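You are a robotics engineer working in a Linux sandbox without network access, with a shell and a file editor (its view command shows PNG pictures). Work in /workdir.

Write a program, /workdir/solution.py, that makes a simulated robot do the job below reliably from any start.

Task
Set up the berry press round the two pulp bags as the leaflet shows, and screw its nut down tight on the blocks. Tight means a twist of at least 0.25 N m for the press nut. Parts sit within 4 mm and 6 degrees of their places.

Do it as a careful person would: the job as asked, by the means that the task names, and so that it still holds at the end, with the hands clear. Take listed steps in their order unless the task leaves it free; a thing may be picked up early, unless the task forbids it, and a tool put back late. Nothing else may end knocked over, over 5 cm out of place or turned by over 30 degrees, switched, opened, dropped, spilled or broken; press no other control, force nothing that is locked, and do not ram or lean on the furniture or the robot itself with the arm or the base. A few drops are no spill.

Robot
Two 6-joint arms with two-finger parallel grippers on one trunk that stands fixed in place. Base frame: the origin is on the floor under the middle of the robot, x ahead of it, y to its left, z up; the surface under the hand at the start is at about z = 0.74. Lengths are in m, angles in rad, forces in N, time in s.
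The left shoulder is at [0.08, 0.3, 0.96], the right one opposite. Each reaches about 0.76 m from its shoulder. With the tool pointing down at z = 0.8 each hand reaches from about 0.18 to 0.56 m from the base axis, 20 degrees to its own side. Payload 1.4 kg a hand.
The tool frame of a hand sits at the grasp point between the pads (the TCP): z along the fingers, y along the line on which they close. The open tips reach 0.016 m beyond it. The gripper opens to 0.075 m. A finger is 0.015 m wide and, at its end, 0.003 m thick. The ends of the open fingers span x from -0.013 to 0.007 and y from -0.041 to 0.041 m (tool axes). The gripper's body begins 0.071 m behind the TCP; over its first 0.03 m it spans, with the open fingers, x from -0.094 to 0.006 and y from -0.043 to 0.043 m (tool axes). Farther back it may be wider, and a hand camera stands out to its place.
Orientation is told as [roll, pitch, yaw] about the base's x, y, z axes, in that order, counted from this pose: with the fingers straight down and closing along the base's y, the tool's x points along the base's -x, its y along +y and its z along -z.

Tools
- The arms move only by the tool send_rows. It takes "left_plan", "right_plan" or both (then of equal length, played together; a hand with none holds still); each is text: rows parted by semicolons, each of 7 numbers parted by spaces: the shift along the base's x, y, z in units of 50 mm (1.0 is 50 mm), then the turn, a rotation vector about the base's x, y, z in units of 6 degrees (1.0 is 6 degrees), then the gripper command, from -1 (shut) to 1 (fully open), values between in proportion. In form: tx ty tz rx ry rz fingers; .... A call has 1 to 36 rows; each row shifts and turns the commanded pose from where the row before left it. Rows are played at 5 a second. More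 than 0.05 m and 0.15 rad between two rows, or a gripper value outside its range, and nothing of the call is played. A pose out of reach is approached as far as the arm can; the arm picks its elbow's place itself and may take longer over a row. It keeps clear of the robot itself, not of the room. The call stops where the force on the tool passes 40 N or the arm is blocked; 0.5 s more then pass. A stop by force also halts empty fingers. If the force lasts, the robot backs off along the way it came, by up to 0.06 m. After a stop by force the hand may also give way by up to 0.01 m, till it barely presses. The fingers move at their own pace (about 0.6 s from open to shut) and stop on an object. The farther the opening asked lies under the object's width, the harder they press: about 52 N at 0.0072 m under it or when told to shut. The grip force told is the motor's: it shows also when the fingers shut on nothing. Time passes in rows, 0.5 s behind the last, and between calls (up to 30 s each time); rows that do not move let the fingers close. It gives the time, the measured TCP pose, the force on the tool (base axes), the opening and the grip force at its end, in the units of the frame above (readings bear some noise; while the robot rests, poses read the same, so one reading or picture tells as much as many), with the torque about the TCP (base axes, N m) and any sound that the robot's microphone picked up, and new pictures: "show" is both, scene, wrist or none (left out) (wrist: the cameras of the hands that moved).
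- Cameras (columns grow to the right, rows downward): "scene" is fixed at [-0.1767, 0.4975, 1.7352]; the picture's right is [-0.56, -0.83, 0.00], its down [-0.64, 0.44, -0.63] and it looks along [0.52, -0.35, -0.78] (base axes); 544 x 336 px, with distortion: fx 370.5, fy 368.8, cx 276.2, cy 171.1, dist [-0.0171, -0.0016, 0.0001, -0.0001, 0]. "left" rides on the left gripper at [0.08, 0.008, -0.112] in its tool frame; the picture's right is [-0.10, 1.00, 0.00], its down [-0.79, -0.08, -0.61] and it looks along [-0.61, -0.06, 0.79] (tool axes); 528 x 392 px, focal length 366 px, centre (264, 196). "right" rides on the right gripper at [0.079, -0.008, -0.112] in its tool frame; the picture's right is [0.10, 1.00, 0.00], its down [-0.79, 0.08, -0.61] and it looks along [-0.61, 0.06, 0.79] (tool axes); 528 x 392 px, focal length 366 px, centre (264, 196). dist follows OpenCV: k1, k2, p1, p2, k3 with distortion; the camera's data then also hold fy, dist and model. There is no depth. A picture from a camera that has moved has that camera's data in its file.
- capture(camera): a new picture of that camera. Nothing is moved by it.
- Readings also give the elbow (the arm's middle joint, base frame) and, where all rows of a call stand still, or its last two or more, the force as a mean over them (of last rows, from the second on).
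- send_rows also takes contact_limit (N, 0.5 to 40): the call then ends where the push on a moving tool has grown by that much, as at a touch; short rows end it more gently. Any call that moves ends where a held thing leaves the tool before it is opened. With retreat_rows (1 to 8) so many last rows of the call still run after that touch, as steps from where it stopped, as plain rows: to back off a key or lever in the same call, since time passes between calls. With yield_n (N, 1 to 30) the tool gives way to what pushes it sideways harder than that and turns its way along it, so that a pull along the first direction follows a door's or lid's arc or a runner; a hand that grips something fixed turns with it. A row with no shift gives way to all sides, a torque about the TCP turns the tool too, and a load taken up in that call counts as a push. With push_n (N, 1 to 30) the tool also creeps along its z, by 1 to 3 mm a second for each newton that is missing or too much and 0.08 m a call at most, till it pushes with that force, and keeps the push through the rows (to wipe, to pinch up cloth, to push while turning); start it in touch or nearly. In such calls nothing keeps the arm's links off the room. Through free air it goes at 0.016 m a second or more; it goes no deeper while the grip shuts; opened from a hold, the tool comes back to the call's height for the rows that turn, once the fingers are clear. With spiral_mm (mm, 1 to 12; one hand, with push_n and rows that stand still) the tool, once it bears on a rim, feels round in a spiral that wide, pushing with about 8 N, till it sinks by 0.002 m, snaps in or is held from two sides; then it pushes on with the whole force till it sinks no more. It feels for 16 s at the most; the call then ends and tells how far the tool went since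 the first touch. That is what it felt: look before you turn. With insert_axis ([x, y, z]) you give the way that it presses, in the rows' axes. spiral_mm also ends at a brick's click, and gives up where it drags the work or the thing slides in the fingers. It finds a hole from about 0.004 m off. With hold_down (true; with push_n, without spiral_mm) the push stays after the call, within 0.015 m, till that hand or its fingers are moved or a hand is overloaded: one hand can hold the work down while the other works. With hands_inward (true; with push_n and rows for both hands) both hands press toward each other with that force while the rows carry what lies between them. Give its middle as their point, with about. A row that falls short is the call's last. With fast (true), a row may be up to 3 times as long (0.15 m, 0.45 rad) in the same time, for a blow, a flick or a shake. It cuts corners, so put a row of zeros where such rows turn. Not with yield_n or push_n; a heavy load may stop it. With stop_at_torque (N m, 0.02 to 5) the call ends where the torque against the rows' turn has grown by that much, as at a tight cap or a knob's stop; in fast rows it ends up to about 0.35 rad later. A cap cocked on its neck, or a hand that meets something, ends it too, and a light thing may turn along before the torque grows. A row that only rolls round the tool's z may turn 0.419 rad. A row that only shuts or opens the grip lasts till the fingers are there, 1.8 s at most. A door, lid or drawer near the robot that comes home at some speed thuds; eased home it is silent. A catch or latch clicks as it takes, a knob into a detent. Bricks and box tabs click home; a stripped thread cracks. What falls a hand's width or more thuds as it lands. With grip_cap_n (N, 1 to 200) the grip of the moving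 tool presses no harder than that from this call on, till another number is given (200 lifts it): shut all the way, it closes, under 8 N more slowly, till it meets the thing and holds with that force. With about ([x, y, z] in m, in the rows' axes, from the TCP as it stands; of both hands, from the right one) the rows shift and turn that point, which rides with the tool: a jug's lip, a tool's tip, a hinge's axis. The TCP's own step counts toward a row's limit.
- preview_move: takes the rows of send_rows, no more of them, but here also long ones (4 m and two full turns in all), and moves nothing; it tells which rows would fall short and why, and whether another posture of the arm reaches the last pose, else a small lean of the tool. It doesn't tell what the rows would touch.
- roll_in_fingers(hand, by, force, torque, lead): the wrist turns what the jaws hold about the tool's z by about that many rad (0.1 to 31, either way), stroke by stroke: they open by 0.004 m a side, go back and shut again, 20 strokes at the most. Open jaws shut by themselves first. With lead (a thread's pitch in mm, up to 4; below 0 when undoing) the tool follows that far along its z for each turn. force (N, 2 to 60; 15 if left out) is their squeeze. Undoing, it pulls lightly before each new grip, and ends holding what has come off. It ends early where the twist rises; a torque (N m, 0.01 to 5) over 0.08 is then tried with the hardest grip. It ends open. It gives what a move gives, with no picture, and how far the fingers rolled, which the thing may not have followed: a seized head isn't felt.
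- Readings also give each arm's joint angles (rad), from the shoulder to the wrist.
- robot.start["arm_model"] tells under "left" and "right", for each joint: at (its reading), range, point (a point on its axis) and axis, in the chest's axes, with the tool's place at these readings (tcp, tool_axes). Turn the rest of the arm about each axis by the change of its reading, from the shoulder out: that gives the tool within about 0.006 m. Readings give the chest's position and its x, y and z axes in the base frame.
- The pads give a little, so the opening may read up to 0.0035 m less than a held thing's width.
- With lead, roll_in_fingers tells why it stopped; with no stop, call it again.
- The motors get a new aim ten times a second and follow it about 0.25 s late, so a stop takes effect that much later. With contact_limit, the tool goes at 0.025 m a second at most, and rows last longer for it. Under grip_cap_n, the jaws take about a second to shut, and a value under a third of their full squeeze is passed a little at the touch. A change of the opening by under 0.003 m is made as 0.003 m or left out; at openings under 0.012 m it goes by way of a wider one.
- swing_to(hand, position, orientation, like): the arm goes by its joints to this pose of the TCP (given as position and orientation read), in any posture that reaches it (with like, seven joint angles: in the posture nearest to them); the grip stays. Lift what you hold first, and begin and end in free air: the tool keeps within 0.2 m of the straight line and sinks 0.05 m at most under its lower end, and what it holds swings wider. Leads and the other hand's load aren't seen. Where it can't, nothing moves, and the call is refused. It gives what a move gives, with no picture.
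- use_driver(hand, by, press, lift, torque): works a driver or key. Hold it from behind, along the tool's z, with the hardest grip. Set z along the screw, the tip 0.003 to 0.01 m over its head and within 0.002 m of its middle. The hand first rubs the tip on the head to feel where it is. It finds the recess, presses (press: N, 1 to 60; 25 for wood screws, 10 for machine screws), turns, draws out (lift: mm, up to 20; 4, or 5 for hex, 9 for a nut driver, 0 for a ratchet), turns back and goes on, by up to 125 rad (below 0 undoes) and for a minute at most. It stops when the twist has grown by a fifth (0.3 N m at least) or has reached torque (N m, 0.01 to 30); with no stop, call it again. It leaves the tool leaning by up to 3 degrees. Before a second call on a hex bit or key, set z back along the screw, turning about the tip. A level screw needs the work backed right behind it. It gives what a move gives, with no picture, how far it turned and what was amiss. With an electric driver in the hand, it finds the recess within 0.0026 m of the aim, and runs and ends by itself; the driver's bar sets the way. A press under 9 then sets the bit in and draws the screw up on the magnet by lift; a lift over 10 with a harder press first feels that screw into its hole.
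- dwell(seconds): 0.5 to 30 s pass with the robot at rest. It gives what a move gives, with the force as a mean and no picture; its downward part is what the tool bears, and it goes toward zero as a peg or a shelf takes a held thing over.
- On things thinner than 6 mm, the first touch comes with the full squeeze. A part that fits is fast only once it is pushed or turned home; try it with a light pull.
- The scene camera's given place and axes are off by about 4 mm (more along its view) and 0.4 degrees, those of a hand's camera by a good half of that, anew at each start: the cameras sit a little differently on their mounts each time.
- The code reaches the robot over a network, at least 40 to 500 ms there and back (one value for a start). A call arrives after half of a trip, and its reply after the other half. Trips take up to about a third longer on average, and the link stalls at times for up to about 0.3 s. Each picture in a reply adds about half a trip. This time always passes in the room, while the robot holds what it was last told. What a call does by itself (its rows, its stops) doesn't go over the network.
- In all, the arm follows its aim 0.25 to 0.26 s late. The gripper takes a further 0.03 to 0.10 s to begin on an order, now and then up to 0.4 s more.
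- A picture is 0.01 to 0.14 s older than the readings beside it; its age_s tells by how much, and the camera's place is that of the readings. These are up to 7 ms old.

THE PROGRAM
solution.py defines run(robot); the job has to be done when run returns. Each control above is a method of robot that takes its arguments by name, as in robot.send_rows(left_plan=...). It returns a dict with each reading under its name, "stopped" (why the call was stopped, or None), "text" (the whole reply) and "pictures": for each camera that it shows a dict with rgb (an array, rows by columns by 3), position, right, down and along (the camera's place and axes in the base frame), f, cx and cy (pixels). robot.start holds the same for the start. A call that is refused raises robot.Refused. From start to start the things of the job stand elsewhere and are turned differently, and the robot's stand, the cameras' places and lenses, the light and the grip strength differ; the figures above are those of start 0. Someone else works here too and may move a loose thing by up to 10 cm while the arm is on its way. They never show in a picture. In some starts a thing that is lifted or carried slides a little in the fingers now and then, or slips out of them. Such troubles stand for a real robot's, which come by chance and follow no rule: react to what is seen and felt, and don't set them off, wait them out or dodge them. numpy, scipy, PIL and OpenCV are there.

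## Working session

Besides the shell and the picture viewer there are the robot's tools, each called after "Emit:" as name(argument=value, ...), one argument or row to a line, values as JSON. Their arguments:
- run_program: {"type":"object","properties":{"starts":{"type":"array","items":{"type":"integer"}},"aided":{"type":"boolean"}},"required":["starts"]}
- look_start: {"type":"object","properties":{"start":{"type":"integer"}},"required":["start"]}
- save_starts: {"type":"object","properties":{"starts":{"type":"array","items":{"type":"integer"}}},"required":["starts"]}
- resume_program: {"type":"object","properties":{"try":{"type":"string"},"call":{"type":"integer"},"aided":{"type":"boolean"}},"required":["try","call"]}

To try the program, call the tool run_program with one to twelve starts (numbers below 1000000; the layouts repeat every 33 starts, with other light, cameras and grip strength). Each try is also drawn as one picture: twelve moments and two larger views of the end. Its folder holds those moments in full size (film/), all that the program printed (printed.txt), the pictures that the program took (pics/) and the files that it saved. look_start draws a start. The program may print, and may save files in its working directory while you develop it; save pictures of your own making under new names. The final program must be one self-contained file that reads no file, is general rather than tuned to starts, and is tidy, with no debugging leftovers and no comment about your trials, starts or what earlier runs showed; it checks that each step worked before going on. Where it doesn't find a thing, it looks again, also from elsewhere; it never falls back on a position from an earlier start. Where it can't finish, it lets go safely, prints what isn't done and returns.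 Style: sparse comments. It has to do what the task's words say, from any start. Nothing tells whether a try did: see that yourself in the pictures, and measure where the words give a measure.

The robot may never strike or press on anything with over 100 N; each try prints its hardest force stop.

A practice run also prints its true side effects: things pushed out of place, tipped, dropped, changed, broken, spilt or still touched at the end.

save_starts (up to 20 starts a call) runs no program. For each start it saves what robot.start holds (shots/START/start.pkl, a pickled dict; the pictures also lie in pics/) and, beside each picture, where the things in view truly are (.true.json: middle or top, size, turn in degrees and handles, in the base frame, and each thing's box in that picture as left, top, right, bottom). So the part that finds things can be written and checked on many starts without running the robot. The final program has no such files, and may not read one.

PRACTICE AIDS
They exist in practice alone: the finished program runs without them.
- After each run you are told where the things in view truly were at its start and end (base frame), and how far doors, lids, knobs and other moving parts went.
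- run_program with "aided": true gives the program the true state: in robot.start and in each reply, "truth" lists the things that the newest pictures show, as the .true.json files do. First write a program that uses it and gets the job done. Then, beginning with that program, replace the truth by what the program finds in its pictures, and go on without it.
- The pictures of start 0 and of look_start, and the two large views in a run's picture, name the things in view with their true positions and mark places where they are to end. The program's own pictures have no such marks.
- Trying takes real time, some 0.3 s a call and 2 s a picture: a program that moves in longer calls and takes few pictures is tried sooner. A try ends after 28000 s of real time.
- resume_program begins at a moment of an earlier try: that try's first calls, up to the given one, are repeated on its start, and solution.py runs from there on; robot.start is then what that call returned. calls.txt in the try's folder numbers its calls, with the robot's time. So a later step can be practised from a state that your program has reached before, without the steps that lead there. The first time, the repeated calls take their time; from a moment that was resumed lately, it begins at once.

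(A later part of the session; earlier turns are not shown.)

```bash
cd /workdir; cat src/p90_plan.py src/p91_goals.py
```

```text
# ---------------------------------------------------------------- planning

LIFT = 0.042 * UP
TIP = np.array([0.002, 0, 0.014])
PICK_GAPS, RELEASE_GAP = (0.02, 0.011), 0.008
SLIDING_FRICTION = 0.6
CRANK, CRANK_LIFT, TIP_LAG = np.array([0.044, 0, 0.016]), 0.028 * UP, 10 * DEG


def contacts(kind):
    """Where fingertips may hold a thing: place, height of the tips, closing direction, width (mm) and cost."""
    if kind == "bag":
        for y, z in itertools.product(range(-32, 33, 8), (34, 43)):
            outer = math.sqrt(62 ** 2 - max(abs(y) - 8, 0) ** 2)
            yield ((outer + 10) / 2, y, z), X, outer - 10, (y / 24) ** 2 + (z - 34) / 25
    elif kind == "half":
        for a in STAVES * DEG:
            out = turn(UP, a) @ X
            yield 70.5 * out + 80.5 * UP, out, 8.6, a * a
    elif kind == "staple":
        for y, z in itertools.product((-6, -3, 0, 3, 6), (27, 32)):
            yield (0, y, z), X, 33.6, (y / 7) ** 2 + (z - 27) / 10
    elif kind == "board":
        for y, z in itertools.product(range(-30, 31, 10), (18, 23)):
            yield (34, y, z), X, 17.2, (y / 45) ** 2 + (z - 18) / 10
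    elif kind == "block":
        for x, z in itertools.product(range(-45, 46, 9), (5, 11)):
            yield (x, 0, z), Y, 25.6, (x / 45) ** 2 + (z - 5) / 15
    elif kind == "nut":
        for a, z in itertools.product(range(-36, 37, 12), (10, 16)):
            yield (0, 0, z), turn(UP, a * DEG) @ Y, 33.8, (a / 50) ** 2 + (z - 10) / 15


class Grips:
    """All tool poses at which a kind of thing can be held, in the thing's own frame."""

    def __init__(self, kind):
        rows, tip = [], SHAPES["finger_a"].cloud(MM)[0]
        tip = tip[tip[:, 2] > -0.006] * (1, 0, 1)
        tilts = np.arange(-84, 85, 4 if kind == "staple" else 7)
        for (point, closing, width, cost), tilt, sign in itertools.product(contacts(kind), tilts, (1, -1)):
            y, z = sign * closing, turn(closing, tilt * DEG) @ -UP
            R = np.c_[np.cross(y, z), y, z]
            pad = tip @ R.T
            pad = pad[pad[:, 2] - pad[:, 2].min() < SHAPES[kind].hi[2] - point[2] * MM]
            middle = np.r_[(pad.min(0) + pad.max(0))[:2] / 2, pad[:, 2].min()]
            rows.append((pose(R, np.multiply(point, MM) - middle), width * MM, cost + (tilt / 50) ** 2))
        T, width, cost = map(np.array, zip(*rows))
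        finger = np.multiply.outer(width + RELEASE_GAP, Y) / 2
        parts = [("finger_a", T @ pose(p=finger)), ("finger_b", T @ pose(p=-finger)), ("palm", T), ("left_camera", T)]
        free = np.min([SHAPES[kind].distance(apply(S, SHAPES[name].probes), 0.003).min(1) for name, S in parts], 0) > 0.002
        self.T, self.width, self.cost = T[free], width[free], cost[free]


GRIPS = {kind: Grips(kind) for kind in ("bag", "half", "staple", "board", "block", "nut")}


def apart(shape, T, obstacles, far):
    """The least distance from a shape, at each of the poses T, to some (shape, pose) pairs."""
    least = np.full(len(T), far)
    for obstacle, S in obstacles:
        M = inv(S) @ T
        c = apply(M, shape.centre)
        near = norm(c - np.clip(c, obstacle.lo, obstacle.hi)) < shape.radius + least
        if near.any():
            least[near] = np.minimum(least[near], obstacle.distance(apply(M[near], shape.probes), least[near].max()).min(1))
    return least


class Site:
    """A place to put a thing: its pose there, which may follow the estimate, and the way in as shifts from that pose.

    The thing may be let go at an offset, from which it drops or tips into its resting pose.
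    """

    def __init__(self, rest, entry, side=None, cost=0.0, offset=pose()):
        self.rest, self.entry, self.side, self.cost, self.offset = rest, np.array(entry), side, cost, offset

    def where(self):
        return self.rest() @ self.offset


class Planner:
    def __init__(self, scene):
        self.scene, self.rng = scene, np.random.default_rng(0)
        self.shunned = {arm: [] for arm in scene.arms}

    def obstacles(self, skip=()):
        return [(t.shape, t.where()) for t in self.scene.things if t not in skip] + [(SHAPES["shelf"], pose())]

    def room(self, shape, T, obstacles, far, floor=TABLE):
        """Like apart(), but also minds the table top and the walls along its far and right edges."""
        P = apply(T, shape.probes)
        (_, right), (back, _) = self.scene.table
        planes = np.min([P[..., 2] - floor, back - P[..., 0], P[..., 1] - right], 0).min(1)
        return np.minimum(planes, apart(shape, T, obstacles, far))

    def clearance(self, arm, q, opening, skip=(), far=0.015, others=(), load=None):
        """The free space round an arm and its load at each posture; `others` are further (shape, pose) pairs."""
        bodies = arm.bodies(q, opening)
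        obstacles = self.obstacles([*skip, load]) + list(others)
        moving = bodies[:6] + ([(load.shape, bodies[2][1] @ load.T)] if load else [])
        least = np.full(len(q), far)
        for k, (shape, T) in enumerate(moving):
            own = [] if k in (4, 5) else bodies[6:] if k == 2 else bodies[5:]
            least = np.minimum(least, self.room(shape, T, obstacles + own, far, TABLE - 0.003 * (k < 2)))
        return least

    def other_arm(self, arm):
        return [body for a in self.scene.arms if a is not arm for body in a.bodies(a.q, a.opening)]

    def route(self, arm, goal, start=None):
        """The corners of a short clear joint path, or None."""
        start = arm.q if start is None else start
        opening = arm.opening if arm.load else max(arm.opening, arm.asked)
        free = lambda q: self.clearance(arm, q, opening, (), 0.025, self.other_arm(arm), arm.load)
        ends = np.minimum(free(np.array([start, goal])) * 0.6, 0.012) - 0.001
        heights = [arm.forward(q)[3][2, 3] for q in (start, goal)]
        ways = [[]] + [[arm.raised(q, max(level - z, 0), pull * (level > z)) for q, z in zip((start, goal), heights)]
                       for level in np.arange(0.82, 1.12, 0.03) for pull in (0, 0.05, 0.1)]
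        for _ in range(150):
            via = [arm.raised(start + (goal - start) * t, self.rng.uniform(0, 0.22), self.rng.uniform(-0.04, 0.16))
                   for t in (0, self.rng.uniform(0.2, 0.8), 1)]
            via = np.clip(via + self.rng.normal(0, 0.08, (3, 6)), arm.limits[:, 0] + 0.04, arm.limits[:, 1] - 0.04)
            ways.append(list(via[self.rng.random(3) < 0.7]))
        ways = [np.array([start, *way, goal]) for way in ways]
        lengths = [norm(np.diff(way, axis=0) * (0.5, 0.5, 0.35, 0.2, 0.15, 0.08)) for way in ways]
        order = np.argsort([length.sum() + 0.15 * (k > 30) for k, length in enumerate(lengths)])
        for margin in (0.02, 0.008):
            for k in order:
                along = np.r_[0, np.cumsum(lengths[k] + 1e-9)]
                for step in (0.045, 0.009):
                    at = np.arange(step / 2, along[-1], step)
                    q = np.array([np.interp(at, along, column) for column in ways[k].T]).T
                    needed = np.minimum(np.minimum(ends[0] + 0.15 * at, ends[1] + 0.15 * (along[-1] - at)), margin)
                    if len(q) and (free(q) < needed).any():
                        break
                else:
                    return ways[k][1:]
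        return None

    def reach_cost(self, arm, at, shifts=(LIFT,)):
        """How hard it is to reach tool poses and to shift them, and those postures. Poses that went wrong cost more."""
        q = arm.reach(np.array([shifted(at, d) for d in (0, *shifts)]))
        slack = arm.slack(q).min(0)
        cost = np.where(slack > 0.04, np.maximum(1 - slack / 0.35, 0) ** 2, np.inf)
        for T in self.shunned[arm]:
            difference = (at - T)[..., :3, :] * [[4, 4, 4, 30], [4, 4, 4, 30], [4, 4, 4, 8]]
            cost += 2 * np.exp(-(difference ** 2).sum((-1, -2)))
        return cost, q

    def tightness(self, arm, postures, opening, skip=()):
        """The cost of the least clearance in each column of postures."""
        least = np.full(postures.shape[1], 0.015)
        for q in postures:
            live = least > 0.003
            if live.any():
                least[live] = np.minimum(least[live], self.clearance(arm, q[live], np.broadcast_to(opening, len(q))[live], skip))
        return np.where(least > 0.003, 2.5 * (1 - least / 0.015) ** 2 + 6 * np.maximum(1 - least / 0.007, 0) ** 2, np.inf)

    def hold_costs(self, arm, thing, tools, width, site=None):
        """The cost of tool poses for letting a thing go at a site, or else for picking it up with each gap."""
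        reach, q = self.reach_cost(arm, tools, site.entry if site else [LIFT])
        q = np.concatenate([q, [q[0] + share * (q[1] - q[0]) for share in (0.25, 0.5)]])
        gaps = [RELEASE_GAP] if site else PICK_GAPS
        costs = np.full((len(gaps), len(tools)), np.inf)
        for k, spare in enumerate(gaps):
            ok = reach + k < costs.min(0)
            costs[k, ok] = reach[ok] + k + self.tightness(arm, q[:, ok], np.minimum(width[ok] + spare, WIDEST), [thing])
        return costs

    def grip_cost(self, arm, thing, site=None, at=None, among=slice(None)):
        """The cost of each grip for putting a thing at a site, or else for picking it up (were it `at` another pose)."""
        grips = GRIPS[thing.kind]
        T = site.where() if site else thing.where() if at is None else at
        cost = np.full(len(grips.T), np.inf)
        cost[among] = self.hold_costs(arm, thing, T @ grips.T[among], grips.width[among], site).min(0)
        return cost + (site.cost if site else grips.cost)

    def landing(self, arm, sites):
        """The best of some sites for an arm's load as it now sits in the fingers."""
        if not sites:
            return None
        tools = np.array([site.where() for site in sites]) @ inv(arm.load.T)
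        way = norm(gap(arm.hand(), tools) * np.repeat([3, 0.3], 3)) + [site.cost for site in sites]
        costs = {k: way[k] + self.hold_costs(arm, arm.load, tools[k:k + 1], np.array([arm.opening]), sites[k]).min()
                 for k in np.argsort(self.reach_cost(arm, tools)[0] + way)[:40]}
        best = min(costs, key=costs.get)
        return sites[best] if np.isfinite(costs[best]) else None

    def on_table(self, shape, T):
        (near, right), (back, left) = self.scene.table + [[0.015], [-0.015]]
        P = apply(T, shape.probes[::4])[..., :2]
        return ((P.min(-2) > (near, right)) & (P.max(-2) < (back, left))).all(-1)

    def spots(self, thing):
        """Free places on the table where a thing could be put down for a new grip."""
        x, y, yaw = self.rng.uniform((0.24, -0.45, 0), (0.52, 0.45, 2 * math.pi), (1500, 3)).T
        rests = rests_of(thing.kind)
        own = max(rests, key=lambda rest: rest[2, :3] @ thing.where()[2, :3])
        T = flat(x, y, TABLE, yaw) @ np.array([rests[0], own] * (len(x) // 2))
        T = T[self.on_table(thing.shape, T)]
        T = T[apart(thing.shape, T, self.obstacles([thing]), 0.016) > 0.015][:500]
        return [Site(lambda S=S: S, [LIFT]) for S in T]

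    def choose(self, things, sites, stands=()):
        """The next move toward one of the sites: arm, thing, grip and site, which may be a stop on the way."""
        arms = self.scene.arms
        picks = {(arm, t): self.grip_cost(arm, t) for arm in arms for t in things}
        puts = {(arm, s): self.grip_cost(arm, things[0], s) for arm in arms for s in sites}
        moves = [(picks[arm, t] + puts[arm, s], arm, t, s) for arm in arms for t in things for s in sites]
        cost, arm, thing, site = min(moves, key=lambda move: move[0].min())
        best = cost.min(), (arm, thing, int(cost.argmin()), site)
        onward = {arm: np.min([puts[arm, s] for s in sites], 0) + GRIPS[thing.kind].cost for arm in arms}
        if best[0] > min(c.min() for c in onward.values()) + 3:
            for t in things:
                for spots in (stands, self.spots(t)):
                    stop = self.stopover(t, spots, {a: picks[a, t] for a in arms}, onward)
                    best = min(best, stop, key=lambda option: option[0])
                    if np.isfinite(stop[0]):
                        break
        return best[1] if np.isfinite(best[0]) else None

    def stopover(self, thing, spots, inward, onward):
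        """The cheapest spot where a grip that can take the thing now gives way to one that can put it in its place."""
        grips, poses, stages = GRIPS[thing.kind], np.array([s.where() for s in spots]), []
        for costs in (inward, onward):
            stage = {}
            for arm, cost in costs.items():
                among = np.argsort(cost)[:min(np.isfinite(cost).sum(), 40)]
                if len(among) and spots:
                    stage[arm] = among, cost[among] + self.reach_cost(arm, poses[:, None] @ grips.T[among])[0]
            if not stage:
                return np.inf, None
            stages.append(stage)
        way = 2 * norm(apply(poses, thing.shape.centre) - thing.middle()) + 1.5
        rough = way + sum(np.min([cost.min(1) for _, cost in stage.values()], 0) for stage in stages)
        best = np.inf, None
        for k in np.argsort(rough)[:30]:
            if rough[k] >= best[0] - 0.3:
                break
            first = {a: inward[a] + self.grip_cost(a, thing, spots[k], None, among) for a, (among, _) in stages[0].items()}
            second = [onward[a] - grips.cost + self.grip_cost(a, thing, None, poses[k], among) for a, (among, _) in stages[1].items()]
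            arm = min(first, key=lambda a: first[a].min())
            total = first[arm].min() + np.min(second) + way[k]
            if total < best[0]:
                best = total, (arm, thing, int(first[arm].argmin()), spots[k])
        return best

    def vantages(self, arm, point, others=()):
        """Postures from which an arm's camera sees a point past the shut fingers, the easiest first."""
        heading = azimuth(point - arm.foot)
        swing, dip, roll, distance = (a.ravel() for a in np.meshgrid(range(-60, 61, 15), range(25, 70, 14), (-40, 0, 40), (0.24, 0.3, 0.36)))
        sight = turn(UP, heading + swing * DEG) @ turn(Y, dip * DEG) @ np.c_[Y, UP, X] @ turn(UP, roll * DEG)
        q = arm.reach(pose(sight @ turn(X, -14 * DEG), point - distance[:, None] * sight[..., 2]) @ inv(arm.camera))
        q, distance = q[arm.slack(q) > 0.12], distance[arm.slack(q) > 0.12]
        ok = self.clearance(arm, q, np.zeros(len(q)), (), 0.036, self.other_arm(arm) + list(others)) > 0.035
        return q[ok][np.argsort(8 * distance[ok] + 0.3 * norm(q[ok] - arm.q))]

    def watching(self, arm, thing, busy=None):
        """The posture from which an arm's camera sees most of a thing's edges; the other arm will be in posture `busy`."""
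        other, best = next(a for a in self.scene.arms if a is not arm), (10, None)
        busy = other.q if busy is None else busy
        postures = self.vantages(arm, apply(thing.where(busy), thing.shape.centre), other.bodies(busy, other.opening))[:90]
        for q in postures[::max(len(postures) // 15, 1)]:
            shot = Shot(arm, arm.view, self.scene.arms)
            shot.stance = {arm: (q, 0.0), other: (busy, other.opening)}
            edge = self.scene.render(shot).edges(self.scene.things.index(thing), 3.0)
            best = max(best, (len(edge["points"]) if edge else 0, q), key=lambda option: option[0])
        return best[1]

    def pokes(self, arm, points, swings=(-25, 0, 25), pitches=range(0, 81, 8), rolls=range(-90, 91, 45)):
        """Tool poses that put the shut fingertips on some points, for a range of hand attitudes (points by attitudes)."""
        swing, pitch, roll = (a.ravel() * DEG for a in np.meshgrid(swings, pitches, rolls))
        R = turn(UP, azimuth(points.mean(0) - arm.foot) + swing) @ turn(Y, -pitch) @ turn(UP, roll) @ DOWN
        return pose(R, points[:, None] - R @ TIP)

    def stroke(self, nut, hard, last=None):
        """A clockwise push on a handle of the nut: arm, hand attitude, and the azimuths to start, touch and end at.

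        A hard push is a short one, made with the side of the fingers so that they can't ride under the handle.
        """
        best = np.inf, None
        for arm, half_turn, behind in itertools.product(self.scene.arms, (0, math.pi), np.array([28, 36, 44]) * DEG):
            heading = azimuth(nut.T[:3, 3] - arm.foot)
            handle = heading + 55 * DEG + (yaw_of(nut.T) + half_turn - heading - 55 * DEG) % (2 * math.pi)
            end = handle - 30 * DEG if hard else heading + 45 * DEG
            if not hard and handle > heading + 235 * DEG:
                continue
            points = apply(flat(*nut.T[:3, 3], np.linspace(handle + behind, end, 6)), CRANK)
            tools = self.pokes(arm, points, range(-45, 46, 15) if hard else (0,), range(30, 73, 6), (0,))
            cost, q = self.reach_cost(arm, tools)
            cost = cost.max(0) + 3 * (tools[0, :, 2, 0] - 0.67) ** 2 + 2 * behind + (last not in (None, arm))
            cost += 12 * hard * (1 + tools[0, :, :3, 0] @ turn(UP, handle) @ -X / norm(tools[0, :, :2, 0]))
            ok = np.isfinite(cost)
            cost[ok] += 0.3 * self.tightness(arm, np.array([q[0, 0], (2 * q[0, 0] + q[1, 0]) / 3])[:, ok], 0.0)
            ok = np.isfinite(cost)
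            cost[ok] += 0.3 * self.tightness(arm, q[0][:, ok], 0.0, [nut])
            if cost.min() < best[0]:
                best = cost.min(), (arm, tools[0, cost.argmin(), :3, :3], handle + behind, handle + TIP_LAG, end)
        return best[1]

    def drags(self, thing):
        """Clear slides over the table that bring a thing better into reach, as (rough cost, shift), the best first."""
        T, grips, obstacles = thing.where(), GRIPS[thing.kind], self.obstacles([thing])
        least = min(apart(thing.shape, T[None], obstacles, 0.02)[0] - 0.002, 0.012)
        tools, options = T @ grips.T[np.argsort(grips.cost * self.rng.random(len(grips.T)))[:100]], []
        for direction in turn(UP, np.arange(0, 360, 15) * DEG) @ X:
            for length in np.arange(0.015, 0.25, 0.015):
                S = shifted(T, length * direction)
                room = apart(thing.shape, S[None], obstacles, 0.04)[0]
                if room < least or not self.on_table(thing.shape, S):
                    break
                if length > 0.04:
                    reach = np.min([self.reach_cost(arm, shifted(tools, length * direction))[0] for arm in self.scene.arms], 0)
                    far = min(norm(S[:2, 3] - arm.foot[:2]) for arm in self.scene.arms)
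                    options.append((2 * np.minimum(reach, 2).mean() + 15 * max(far - 0.5, 0) + 4 * length - 40 * room, length * direction))
        return sorted(options, key=lambda option: option[0])

    def drag(self, thing):
        """A fingertip pressed on a thing's top and drawn along: the arm, the tool's first pose and its shift."""
        T, best = thing.where(), (np.inf, None)
        P, N, _ = thing.shape.cloud(0.008)
        P, up = apply(T, P), N @ T[2, :3]
        top = P[(up > 0.9) & (P[:, 2] > P[:, 2].max() - 0.002)]
        top = top.mean(0) + 0.6 * (top - top.mean(0))
        top = top[thing.shape.distance(apply(inv(T), top), 0.01) < 0.002]
        base = cv2.convexHull(np.float32(P[P[:, 2] < P[:, 2].min() + 0.002, :2]))
        for rough, shift in self.drags(thing)[:40] if len(top) else ():
            if rough > best[0] - 0.2:
                break
            pressure = 0.7 * top + 0.3 * thing.middle() + SLIDING_FRICTION * (top[0, 2] - TABLE) * unit(shift)
            tipping = np.maximum(0.005 - np.array([cv2.pointPolygonTest(base, tuple(p[:2]), True) for p in pressure]), 0)
            awkward = 200 * tipping + 20 * np.abs(np.cross(top - thing.middle(), unit(shift))[:, 2])
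            for arm, k in itertools.product(self.scene.arms, np.argsort(awkward)[:2]):
                tools = self.pokes(arm, top[k] + np.linspace(0, 1, 6)[:, None] * shift, pitches=range(8, 65, 8))
                cost, q = self.reach_cost(arm, tools)
                cost = cost.max(0) + rough + awkward[k] + 0.5 * (1 + tools[0, :, 2, 2])
                ok = cost < best[0]
                cost[ok] += self.tightness(arm, np.concatenate([q[0], q[1, ::5]])[:, ok], 0.0, [thing])
                best = min(best, (cost.min(), (arm, tools[0, cost.argmin()], shift)), key=lambda option: option[0])
        return best[1]


# ---------------------------------------------------------------- what the leaflet shows

# kind: height over the table, and the way in as (outward, upward) shifts, all in mm
PLACES = dict(
    bag=(45, [(12, 45), (3, 10)]),
    half=(39.8, [(12, 40), (3, 9)]),
    staple=(95.3, [(0, 40), (0, 28)]),
    board=(107, [(4, 48), (0.8, 34)]),
    block=(143, [(6, 28), (1, 7)]),
    nut=(181, [(0, 35), (0, 18)]),
)
HALF_ROUND = ("bag", "half", "board")
PITCH = 2 * MM


def place_of(scene, kind, side):
    """Where a part belongs. Half-round parts lie on either side of the rib, the others toward its two ends."""
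    offset = dict(staple=SOCKET[1], block=24).get(kind, 0)
    T = scene.things[0].T @ flat(side * offset * MM, 0, PLACES[kind][0] * MM, side * math.pi / 2)
    halves = [half for half in scene.of("half") if half.side]
    if kind == "staple" and len(halves) == 2:
        a, b = (apply(inv(T) @ half.T, SOCKET * (1, -side * half.side, 1) * MM) for half in halves)
        T = T @ flat(*(a + b)[:2] / 2, 0, math.atan((b - a)[1] / (b - a)[0]))
    return T


def yaws_of(kind):
    return np.arange(0, 360, 360 if kind in HALF_ROUND else 15 if kind == "nut" else 180) * DEG


def misfit(scene, thing, side):
    """How far a part is from a place, as a share of what is allowed."""
    T, centre = place_of(scene, thing.kind, side), pose(p=thing.shape.centre)
    if thing.kind == "nut":
        x, y, z = apply(inv(T), thing.where()[:3, 3])
        return max(math.hypot(x, y) / (4 * MM), z / (4 * MM), lean_of(thing.where()) / (6 * DEG))
    error = gap(T @ flat(0, 0, 0, yaws_of(thing.kind)) @ centre, thing.where() @ centre)
    return np.maximum(norm(error[:, :3]) / (4 * MM), norm(error[:, 3:]) / (6 * DEG)).min()


def free_sides(scene, kind):
    return [side for side in (1, -1)[:PARTS[kind]] if all(t.side != side for t in scene.of(kind))]


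def sites_of(scene, kind, side):
    """The ways to let a part go at its place: a staple may slide home, also aslant, and a block may tip flat."""
    out = side * scene.things[0].T[:3, 1 if kind in HALF_ROUND else 0]
    entry = np.array([(a * out + b * UP) * MM for a, b in PLACES[kind][1]])
    variants = [(pose(), entry, 0.0)]
    if kind == "staple":
        variants, mouth = [], pose(p=0.02 * UP)
        for h, slant in itertools.product((6, 11, 16), (0, -11, 11)):
            offset = mouth @ pose(turn(Y, slant * DEG)) @ inv(mouth) @ pose(p=h * MM * UP)
            along = place_of(scene, kind, side)[:3, :3] @ offset[:3, 2]
            variants.append((offset, np.outer(entry[:, 2] - h * MM, along), (h - 6) / 6 + abs(slant) / 8))
    elif kind == "block":
        edge = pose(p=side * SHAPES[kind].hi[1] * Y)
        variants += [(edge @ pose(turn(X, -side * a * DEG)) @ inv(edge), entry, 1 + a / 10) for a in (14, 27)]
    return [Site(lambda Z=Z: place_of(scene, kind, side) @ Z, way, side, cost, inv(Z) @ offset @ Z)
            for offset, way, cost in variants for Z in flat(0, 0, 0, yaws_of(kind))]


def stands_of(scene, kind):
    """Where a staple can be stood for a new grip: in the near sockets, or in an empty seat of its holder."""
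    if kind != "staple":
        return []
    stands = [Site(s.rest, s.entry, offset=s.offset) for s in sites_of(scene, kind, -1)[:2]]
    for holder, x, yaw in itertools.product(scene.of("holder"), SEATS, yaws_of(kind)):
        stands.append(Site(lambda h=holder, T=flat(x * MM, 0, 4 * MM, yaw): h.T @ T, [0.035 * UP, 0.023 * UP], offset=pose(p=0.005 * UP)))
    return [s for s in stands if all(t.holder or norm(t.T[:3, 3] - s.rest()[:3, 3]) > 0.02 for t in scene.of(kind))]
```

```bash
cd /workdir; cat src/p92_job.py
```

```text
# ---------------------------------------------------------------- the job

# postures of the left arm, high over the table, from which the two cameras between them see all of it
TOUR = np.array([[0.2, -0.08, 1.71, 1.36, 1.75, 0.61], [-0.17, 0.09, 1.49, 1.37, 0.98, 1.44],
                 [-0.14, -0.21, 1.59, 1.32, 1.48, 1.72], [-0.46, 0.39, 0.99, 1.32, 1.54, 1.77],
                 [-0.42, 0.23, 1.27, 1.36, 1.72, 0.57], [-0.47, -0.11, 1.82, 1.31, 1.31, -1.43]])
PARTS = dict(leaflet=1, bag=2, half=2, holder=1, board=2, block=2, nut=1, staple=2)
GRIP_FORCE = dict(bag=30, half=45, staple=25, board=30, block=30, nut=40)
FRESH_GRIP = spread(1, (1.5, 1, 1.5))
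SLIDE = spread((2, 0.3, 2), (0.5, 3, 0.5))
LET_GO = spread((2, 2, 1.2), (1.2, 1.2, 3))
JOSTLED = spread((0.7, 0.7, 0.1), (0.1, 0.1, 0.7))
TOUCH, DRAG_FORCE, TIGHTENING_FORCE = 24, 5, 14.5


class Job:
    def __init__(self, robot):
        self.driver = Driver(robot)
        self.arms = self.driver.arms
        self.scene = Scene(self.arms)
        self.planner = Planner(self.scene)
        self.hints = {kind: [] for kind in PARTS}
        self.cranking, self.tight = None, False

    def other(self, arm):
        return self.arms[arm is self.arms[0]]

    # ------------------------------------------------------------ moving

    def follow(self, arm, corners, pace, look=False, **options):
        reply = self.driver.play({arm: self.driver.paced(arm, corners, pace)}, 3, look=look, **options)
        if arm.load and arm.opening < 0.003:
            self.lose(arm.load, f"slipped from the {arm.side} hand")
        if reply["halted"]:
            raise Setback(f"the {arm.side} arm was stopped")
        return reply["shots"]

    def travel(self, arm, goal, look=False):
        corners = self.planner.route(arm, goal)
        if corners is None and self.park(self.other(arm)):
            corners = self.planner.route(arm, goal)
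        if corners is None:
            raise Setback(f"the {arm.side} arm has no clear way")
        return self.follow(arm, corners, 0.03, look)

    def park(self, arm):
        if np.abs(arm.q - arm.own(TOUR[0])).max() < 0.1:
            return False
        self.travel(arm, arm.own(TOUR[0]))
        return True

    def slide(self, arm, T, pace=0.01, look=False, **options):
        """Moves the hand in a straight line to its true pose T."""
        q = arm.reach(between(arm.hand(), T, 5))[1:]
        if arm.slack(q).min() < -0.06:
            raise Setback(f"the {arm.side} arm can't reach")
        return self.follow(arm, q, pace, look, **options)

    def rise(self, arm, height=LIFT[2], look=False):
        return self.follow(arm, [arm.raised(arm.q, h, 0) for h in np.linspace(0, height, 5)[1:]], 0.01, look)

    def settle(self, arm, T, within=0.0015):
        for _ in range(3):
            error = gap(arm.hand(), T)
            if norm(error[:3]) + 0.04 * norm(error[3:]) < within:
                break
            self.slide(arm, T, 0.005)

    # ------------------------------------------------------------ looking

    def see(self, shots):
        """Takes pictures into the estimate, and returns each thing's best fit."""
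        fits = [self.scene.observe(shot) for shot in shots]
        return {t: max((f[t] for f in fits), key=lambda fit: (fit.good, fit.count), default=Fit()) for t in self.scene.things}

    def mind(self, arm, shots):
        """Follows the load. That it has slid in the fingers is believed only if it makes for a clearly better fit."""
        scene, thing, tries = self.scene, arm.load, []
        before, about = scene.state(), carried(thing.T[:3, 3])
        for doubt, handicap in ((0.02, 0), (1, 0.04), (16, 0.1)):
            scene.restore(before)
            scene.loosen(thing, doubt * about @ SLIDE @ about.T)
            fit = self.see(shots)[thing]
            tries.append((fit.edges - handicap, fit, scene.state()))
            if fit.count < 15 or fit.good and fit.edges > (0.5 if doubt >= 1 else 0.72):
                break
        _, fit, state = max(tries, key=lambda tried: tried[0])
        scene.restore(state)
        if not fit.good and fit.count >= 40:
            raise Setback(f"the {thing.kind} has shifted in the {arm.side} hand")

    def lose(self, thing, why):
        self.forget(thing)
        raise Setback(f"the {thing.kind} {why}")

    def forget(self, thing):
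        self.hints[thing.kind] = [thing.where()]
        if thing.holder:
            thing.holder.load = None
        self.scene.things.remove(thing)
        if thing.kind == "holder":
            self.scene.things = [t for t in self.scene.things if t.kind != "staple" or norm(t.middle() - thing.middle()) > 0.05]

    def watch(self, arm, thing, busy=None):
        q = self.planner.watching(arm, thing, busy)
        arm.asked = 0
        return [] if q is None else self.travel(arm, q, True)

    def tour(self, jitter):
        shots = []
        for arm in self.arms:
            arm.asked = 0
            if self.scene.table is not None:
                self.park(arm)
        for q in TOUR + jitter * self.planner.rng.uniform(-1, 1, TOUR.shape) * (0.1, 0, 0, 0.1, 0.25, 0.25):
            paths = {arm: self.driver.paced(arm, [arm.own(q)], 0.035) for arm in self.arms}
            shots += self.driver.play(paths, 3, look=True)["shots"]
        return shots

    def missing(self):
        return [kind for kind, count in PARTS.items() for _ in range(count - len(self.scene.of(kind)))]

    def survey(self):
        """Looks the table over, drops the things that are no longer where they were, and finds all that is missing."""
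        scene, shots = self.scene, []
        for attempt in range(3):
            fresh, first = self.tour(attempt > 0), scene.table is None
            shots = fresh + shots[:12]
            if first:
                find_press(scene, shots)
                if not scene.things:
                    continue
            else:
                for thing in scene.things[1:]:
                    scene.loosen(thing, JOSTLED)
                fits = [scene.observe(shot) for shot in fresh]
                for thing in scene.things[1:]:
                    if thing in scene.things and sum(int(f[thing].bad) - int(f[thing].good) for f in fits) > 0:
                        self.forget(thing)
            hull = Hull(scene, shots)
            scene.table = hull.table() if first else scene.table
            for thing in scene.things:
                hull.clear(thing.shape, thing.T)
            found = [self.find(shots, hull, kind) for kind in self.missing()]
            if first:
                recalibrate(scene, shots)
            elif any(found):
                self.see(shots)
            if not self.missing() or attempt and self.missing() == ["leaflet"]:
                return
        raise Setback("not found: " + ", ".join(self.missing() if scene.things else ["press"]))

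    def find(self, shots, hull, kind):
        scene, hints = self.scene, list(self.hints[kind])
        if kind == "staple":
            hints += [holder.T @ pose(p=(x * MM, 0, 4 * MM)) for holder in scene.of("holder") for x in SEATS]
        if kind in PLACES and self.hints[kind]:
            hints += [place_of(scene, kind, side) for side in free_sides(scene, kind)]
        loaded = kind == "holder" and not scene.of("staple")
        thing = find_part(scene, shots, hull, "loaded_holder" if loaded else kind, hints)
        if thing:
            thing.kind, thing.shape = kind, SHAPES[kind]
        return thing

    # ------------------------------------------------------------ handling

    def approach(self, arm, thing, target):
        """Brings the hand over a tool pose that goes with a thing, and makes sure that nothing there has been moved."""
        self.park(self.other(arm))
        self.scene.loosen(thing, spread((3, 3, 0), (0, 0, 2)))
        fits = self.see(self.travel(arm, arm.reach(shifted(target(), LIFT)), True))
        if not fits[thing].good and not fits[thing].bad:
            fits[thing] = self.see(self.watch(self.other(arm), thing, arm.reach(target())))[thing]
        for near, fit in fits.items():
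            loose = near.kind in GRIPS and not near.side and norm(near.middle() - thing.middle()) < 0.15
            if not fit.good if near is thing else loose and fit.bad and fit.colour < 0.25:
                self.lose(near, "is not where it was")
        self.settle(arm, shifted(target(), LIFT), 0.003)

    def pick(self, arm, thing, grip):
        grips = GRIPS[thing.kind]
        target, width = lambda: thing.T @ grips.T[grip], grips.width[grip]
        arm.asked = min(width + PICK_GAPS[self.planner.hold_costs(arm, thing, target()[None], width[None]).argmin()], WIDEST)
        self.approach(arm, thing, target)
        shots = self.slide(arm, target(), 0.007, True, contact_limit=TOUCH)
        if norm(gap(arm.hand(), target())[:3]) > 0.008:
            raise Setback(f"the {arm.side} hand can't get down to the {thing.kind}")
        if self.see(shots)[thing].bad:
            self.lose(thing, "is not where it was")
        self.settle(arm, target(), 0.002)
        self.driver.jaws(arm, 0, 6, grip_cap_n=GRIP_FORCE[thing.kind])
        if abs(arm.opening - width) > 0.008:
            self.driver.jaws(arm, width + PICK_GAPS[-1], 4)
            self.lose(thing, "was not gripped")
        along_pads = gap(pose(), inv(target()) @ arm.hand()) * (1, 0, 1, 0, 1, 0)
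        held = inv(grips.T[grip] @ nudged(pose(), along_pads))
        arm.load, about = thing, carried(held[:3, 3])
        self.scene.put(thing, held, about @ FRESH_GRIP @ about.T, arm)
        self.mind(arm, self.rise(arm, look=True))

    def put(self, arm, sites):
        """Sets the load down at the first of the sites, or at another if that suits the grip better."""
        thing, helper = arm.load, self.other(arm)
        target = lambda shift=0: shifted(site.where(), shift) @ inv(thing.T)
        for _ in range(2):
            site = self.planner.landing(arm, sites) or sites[0]
            self.mind(arm, self.travel(arm, arm.reach(target(site.entry[0])), True))
            q = arm.reach(target())[None]
            if arm.slack(q)[0] > -0.03 and self.planner.clearance(arm, q, arm.opening, [thing])[0] > 0.0015:
                break
        else:
            raise Setback(f"the {thing.kind} can't be put down with this grip")
        watched = self.watch(helper, thing, arm.reach(target(site.entry[-1])))
        both = lambda shots: shots + [self.driver.capture(helper) for _ in watched]
        if watched:
            self.mind(arm, [self.driver.capture(arm)] + watched)
        for _ in range(3):
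            self.mind(arm, both(self.slide(arm, target(site.entry[-1]), look=True)))
            self.settle(arm, target(site.entry[-1]))
            self.mind(arm, both(self.slide(arm, target(), 0.005, True, free=False)))
            error, height = gap(site.where(), thing.where()), gap(site.rest(), thing.where())[2]
            if (error[2] < 0.004 or thing.kind == "staple" and height < 0.016) and norm(error[3:]) < 7 * DEG:
                break
        else:
            raise Setback(f"the {thing.kind} doesn't go down")
        if norm(error[:2]) > 0.0015 and thing.kind != "staple":
            self.settle(arm, target(), 0.002)
        self.let_go(arm, nudged(site.rest(), gap(site.where(), thing.where()) * (1, 1, 0, 0, 0, 1)))
        for neighbour in self.scene.things:
            if neighbour.side:
                self.scene.loosen(neighbour, JOSTLED)
        good = self.see(both(self.rise(arm, look=True)))[thing].good
        if not good or site.side and misfit(self.scene, thing, site.side) > 0.6:
            self.scene.loosen(thing, LET_GO)
            if not any([self.see(self.watch(a, thing))[thing].good for a in (arm, helper)]) and not good:
                self.lose(thing, "is not where it was put")

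    def let_go(self, arm, T):
        thing, arm.load = arm.load, None
        self.scene.put(thing, T, LET_GO)
        self.follow(arm, [arm.q], 0.01, free=False)
        self.driver.jaws(arm, arm.opening + RELEASE_GAP + 0.001, 3)

    def drag(self, thing):
        """Draws a thing that can't be gripped where it lies to a better place."""
        plan = self.planner.drag(thing)
        if plan:
            arm, tool, shift = plan
            on_top, arm.asked = inv(thing.T) @ tool, 0
            self.approach(arm, thing, lambda: thing.T @ on_top)
            self.slide(arm, shifted(thing.T @ on_top, 0.004 * UP), 0.007, free=False)
            q = arm.reach(shifted(thing.T @ on_top, np.linspace(0, 1, 9)[:, None] * shift))
            pressed = q + arm.give(q, TIP, DRAG_FORCE + WEIGHT[thing.kind])
            self.follow(arm, pressed, 0.007, free=False)
            self.scene.put(thing, shifted(thing.T, shift), spread((6, 6, 0.3), (0.3, 0.3, 12)))
            if not self.see(self.rise(arm, 0.06, True))[thing].good:
                self.lose(thing, "did not come along")
        return bool(plan)

    def review(self, kind):
        """Notes which parts of a kind sit in their places. A near miss passes once it has been tried again,
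        and a part that others cover is seen too poorly to be judged closely."""
        covered = any(t.side for later in list(PLACES)[list(PLACES).index(kind) + 1:] for t in self.scene.of(later))
        for thing in self.scene.of(kind):
            side = min((1, -1)[:PARTS[kind]], key=lambda side: misfit(self.scene, thing, side))
            limit = 2.0 if covered else 1.0 if thing.side else min(0.65 + 0.15 * thing.tries, 1.0)
            thing.side = side if misfit(self.scene, thing, side) < limit else None

    def install(self, kind):
        """Makes one move toward filling the places of a kind of part."""
        scene, sides = self.scene, free_sides(self.scene, kind)
        if kind == "staple" and 1 in sides:
            for thing in scene.of(kind):
                thing.side = None
        things = [t for t in scene.of(kind) if not t.side]
        astray = [(t, side) for t in things for side in sides if t.tries and misfit(scene, t, side) < 4]
        if astray:
            things, sides = [astray[0][0]], [astray[0][1]]
        sites = [s for side in sides[:2 if kind in HALF_ROUND else 1] for s in sites_of(scene, kind, side)]
        move = self.planner.choose(things, sites, stands_of(scene, kind))
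        if move:
            arm, thing, grip, site = move
            self.pick(arm, thing, grip)
            self.put(arm, [site] + [s for s in sites if s.side == site.side])
            thing.tries += site.side is not None
        elif astray and misfit(scene, *astray[0]) < 1:
            things[0].side = sides[0]
        elif not any(self.drag(thing) for thing in things):
            raise Setback(f"no way to move a {kind} was found")
        self.review(kind)

    # ------------------------------------------------------------ the nut

    def play(self, nut):
        """How far the nut still is above the blocks."""
        return nut.T[2, 3] - max(block.T[2, 3] for block in self.scene.of("block")) - BLOCK_HEIGHT * MM

    def stroke(self, nut, hard):
        """Pushes a handle round with the shut fingertips. Returns whether the nut held against the push."""
        plan = self.planner.stroke(nut, hard, self.cranking)
        if plan is None:
            raise Setback("the nut's handles can't be reached")
        arm, R, start, touch, end = plan
        self.cranking, centre, radius = arm, nut.T[:3, 3], CRANK[0]
        tool = lambda a, ahead=0: pose(R, apply(flat(*centre, a), CRANK - ahead * Y) - R @ TIP)
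        tip = lambda near: near + wrap(azimuth(apply(arm.hand(), TIP) - centre) - near)
        self.park(self.other(arm))
        arm.asked = 0
        self.travel(arm, arm.reach(shifted(tool(start), CRANK_LIFT)))
        free = max(end, touch - max(self.play(nut) - 1.2 * MM, 0) / PITCH * 2 * math.pi)
        self.slide(arm, tool(start))
        self.follow(arm, arm.reach(tool(np.linspace(start, free, 16))), 0.008, free=False)
        now, ahead, held = tip(free), 0.009, False
        while free > end and not held and (now > end or ahead > 0.009) and now > end - 30 * DEG:
            reply = self.driver.play({arm: arm.reach(tool(now, ahead))[None]}, 3, free=False)
            before, now = now, tip(now)
            force = np.dot(reply.get(arm.side + "_mean force", reply[arm.side + "_contact_force"]), turn(UP, now) @ Y)
            stalled = (before - now) * radius < 0.005
            held = reply["halted"] or stalled and (not hard or ahead > 0.055 or ahead > 0.03 and force > TIGHTENING_FORCE)
            ahead = ahead + 0.004 if stalled else max(ahead - 0.004, 0.009)
        turned = max(touch - now, 0)
        nut.T = shifted(nut.T @ flat(0, 0, 0, -turned), -turned / (2 * math.pi) * PITCH * UP)
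        self.scene.loosen(nut, spread((0.2, 0.2, 0.5), (0.2, 0.2, 8)))
        self.slide(arm, tool(now + 10 * DEG), free=False)
        if not self.see(self.rise(arm, CRANK_LIFT[2], True))[nut].good:
            self.lose(nut, "is not seen on the spindle")
        return held

    def screw_down(self):
        nut = self.scene.of("nut")[0]
        if self.stroke(nut, False) and self.stroke(nut, True):
            if self.play(nut) > 0.002:
                raise Setback("the nut sticks before it reaches the blocks")
            self.tight = True

    # ------------------------------------------------------------ the whole

    def recover(self):
        """Puts down what is held, lifts the hands clear and takes a fresh look."""
        for arm in self.arms:
            if arm.load:
                self.rise(arm)
                site = (self.planner.landing(arm, stands_of(self.scene, arm.load.kind))
                        or self.planner.landing(arm, self.planner.spots(arm.load)))
                if site is None:
                    raise Setback(f"there is nowhere to put the {arm.load.kind} down")
                self.put(arm, [site])
            if self.scene.things and arm.hand()[2, 3] < TABLE + 0.12:
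                self.rise(arm, TABLE + 0.13 - arm.hand()[2, 3])
        self.survey()

    def work(self):
        setbacks, unsure = 0, True
        for _ in range(90):
            try:
                if unsure:
                    self.recover()
                    for kind in PLACES:
                        self.review(kind)
                unsure, kinds = False, [kind for kind in PLACES if free_sides(self.scene, kind)]
                if kinds:
                    self.install(kinds[0])
                elif not self.tight:
                    self.screw_down()
                else:
                    return
            except Setback as setback:
                print(f"Setback: {setback}.")
                setbacks, unsure = setbacks + 1, True
                for arm in self.arms:
                    self.planner.shunned[arm].append(arm.hand())
                if setbacks > 12:
                    return

    def withdraw(self):
        for arm in self.arms:
            try:
                if arm.load:
                    drop = apply(arm.load.where(), arm.load.shape.verts)[:, 2].min() - TABLE
                    self.driver.play({arm: self.driver.paced(arm, [arm.raised(arm.q, -drop, 0)], 0.005)}, free=False, contact_limit=12)
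                    self.let_go(arm, arm.load.where())
                    self.rise(arm)
                if self.scene.things:
                    self.park(arm)
            except Setback as setback:
                print(f"Setback: {setback}.")

    def report(self):
        undone = [f"a {kind} is not in its place" for kind in PLACES for _ in free_sides(self.scene, kind)]
        undone += ["the nut is not tight"] * (not self.tight)
        print("Not done: " + "; ".join(undone) + "." if undone else "The press is set up and its nut is tight.")


def run(robot):
    job = Job(robot)
    job.work()
    job.withdraw()
    job.report()
```

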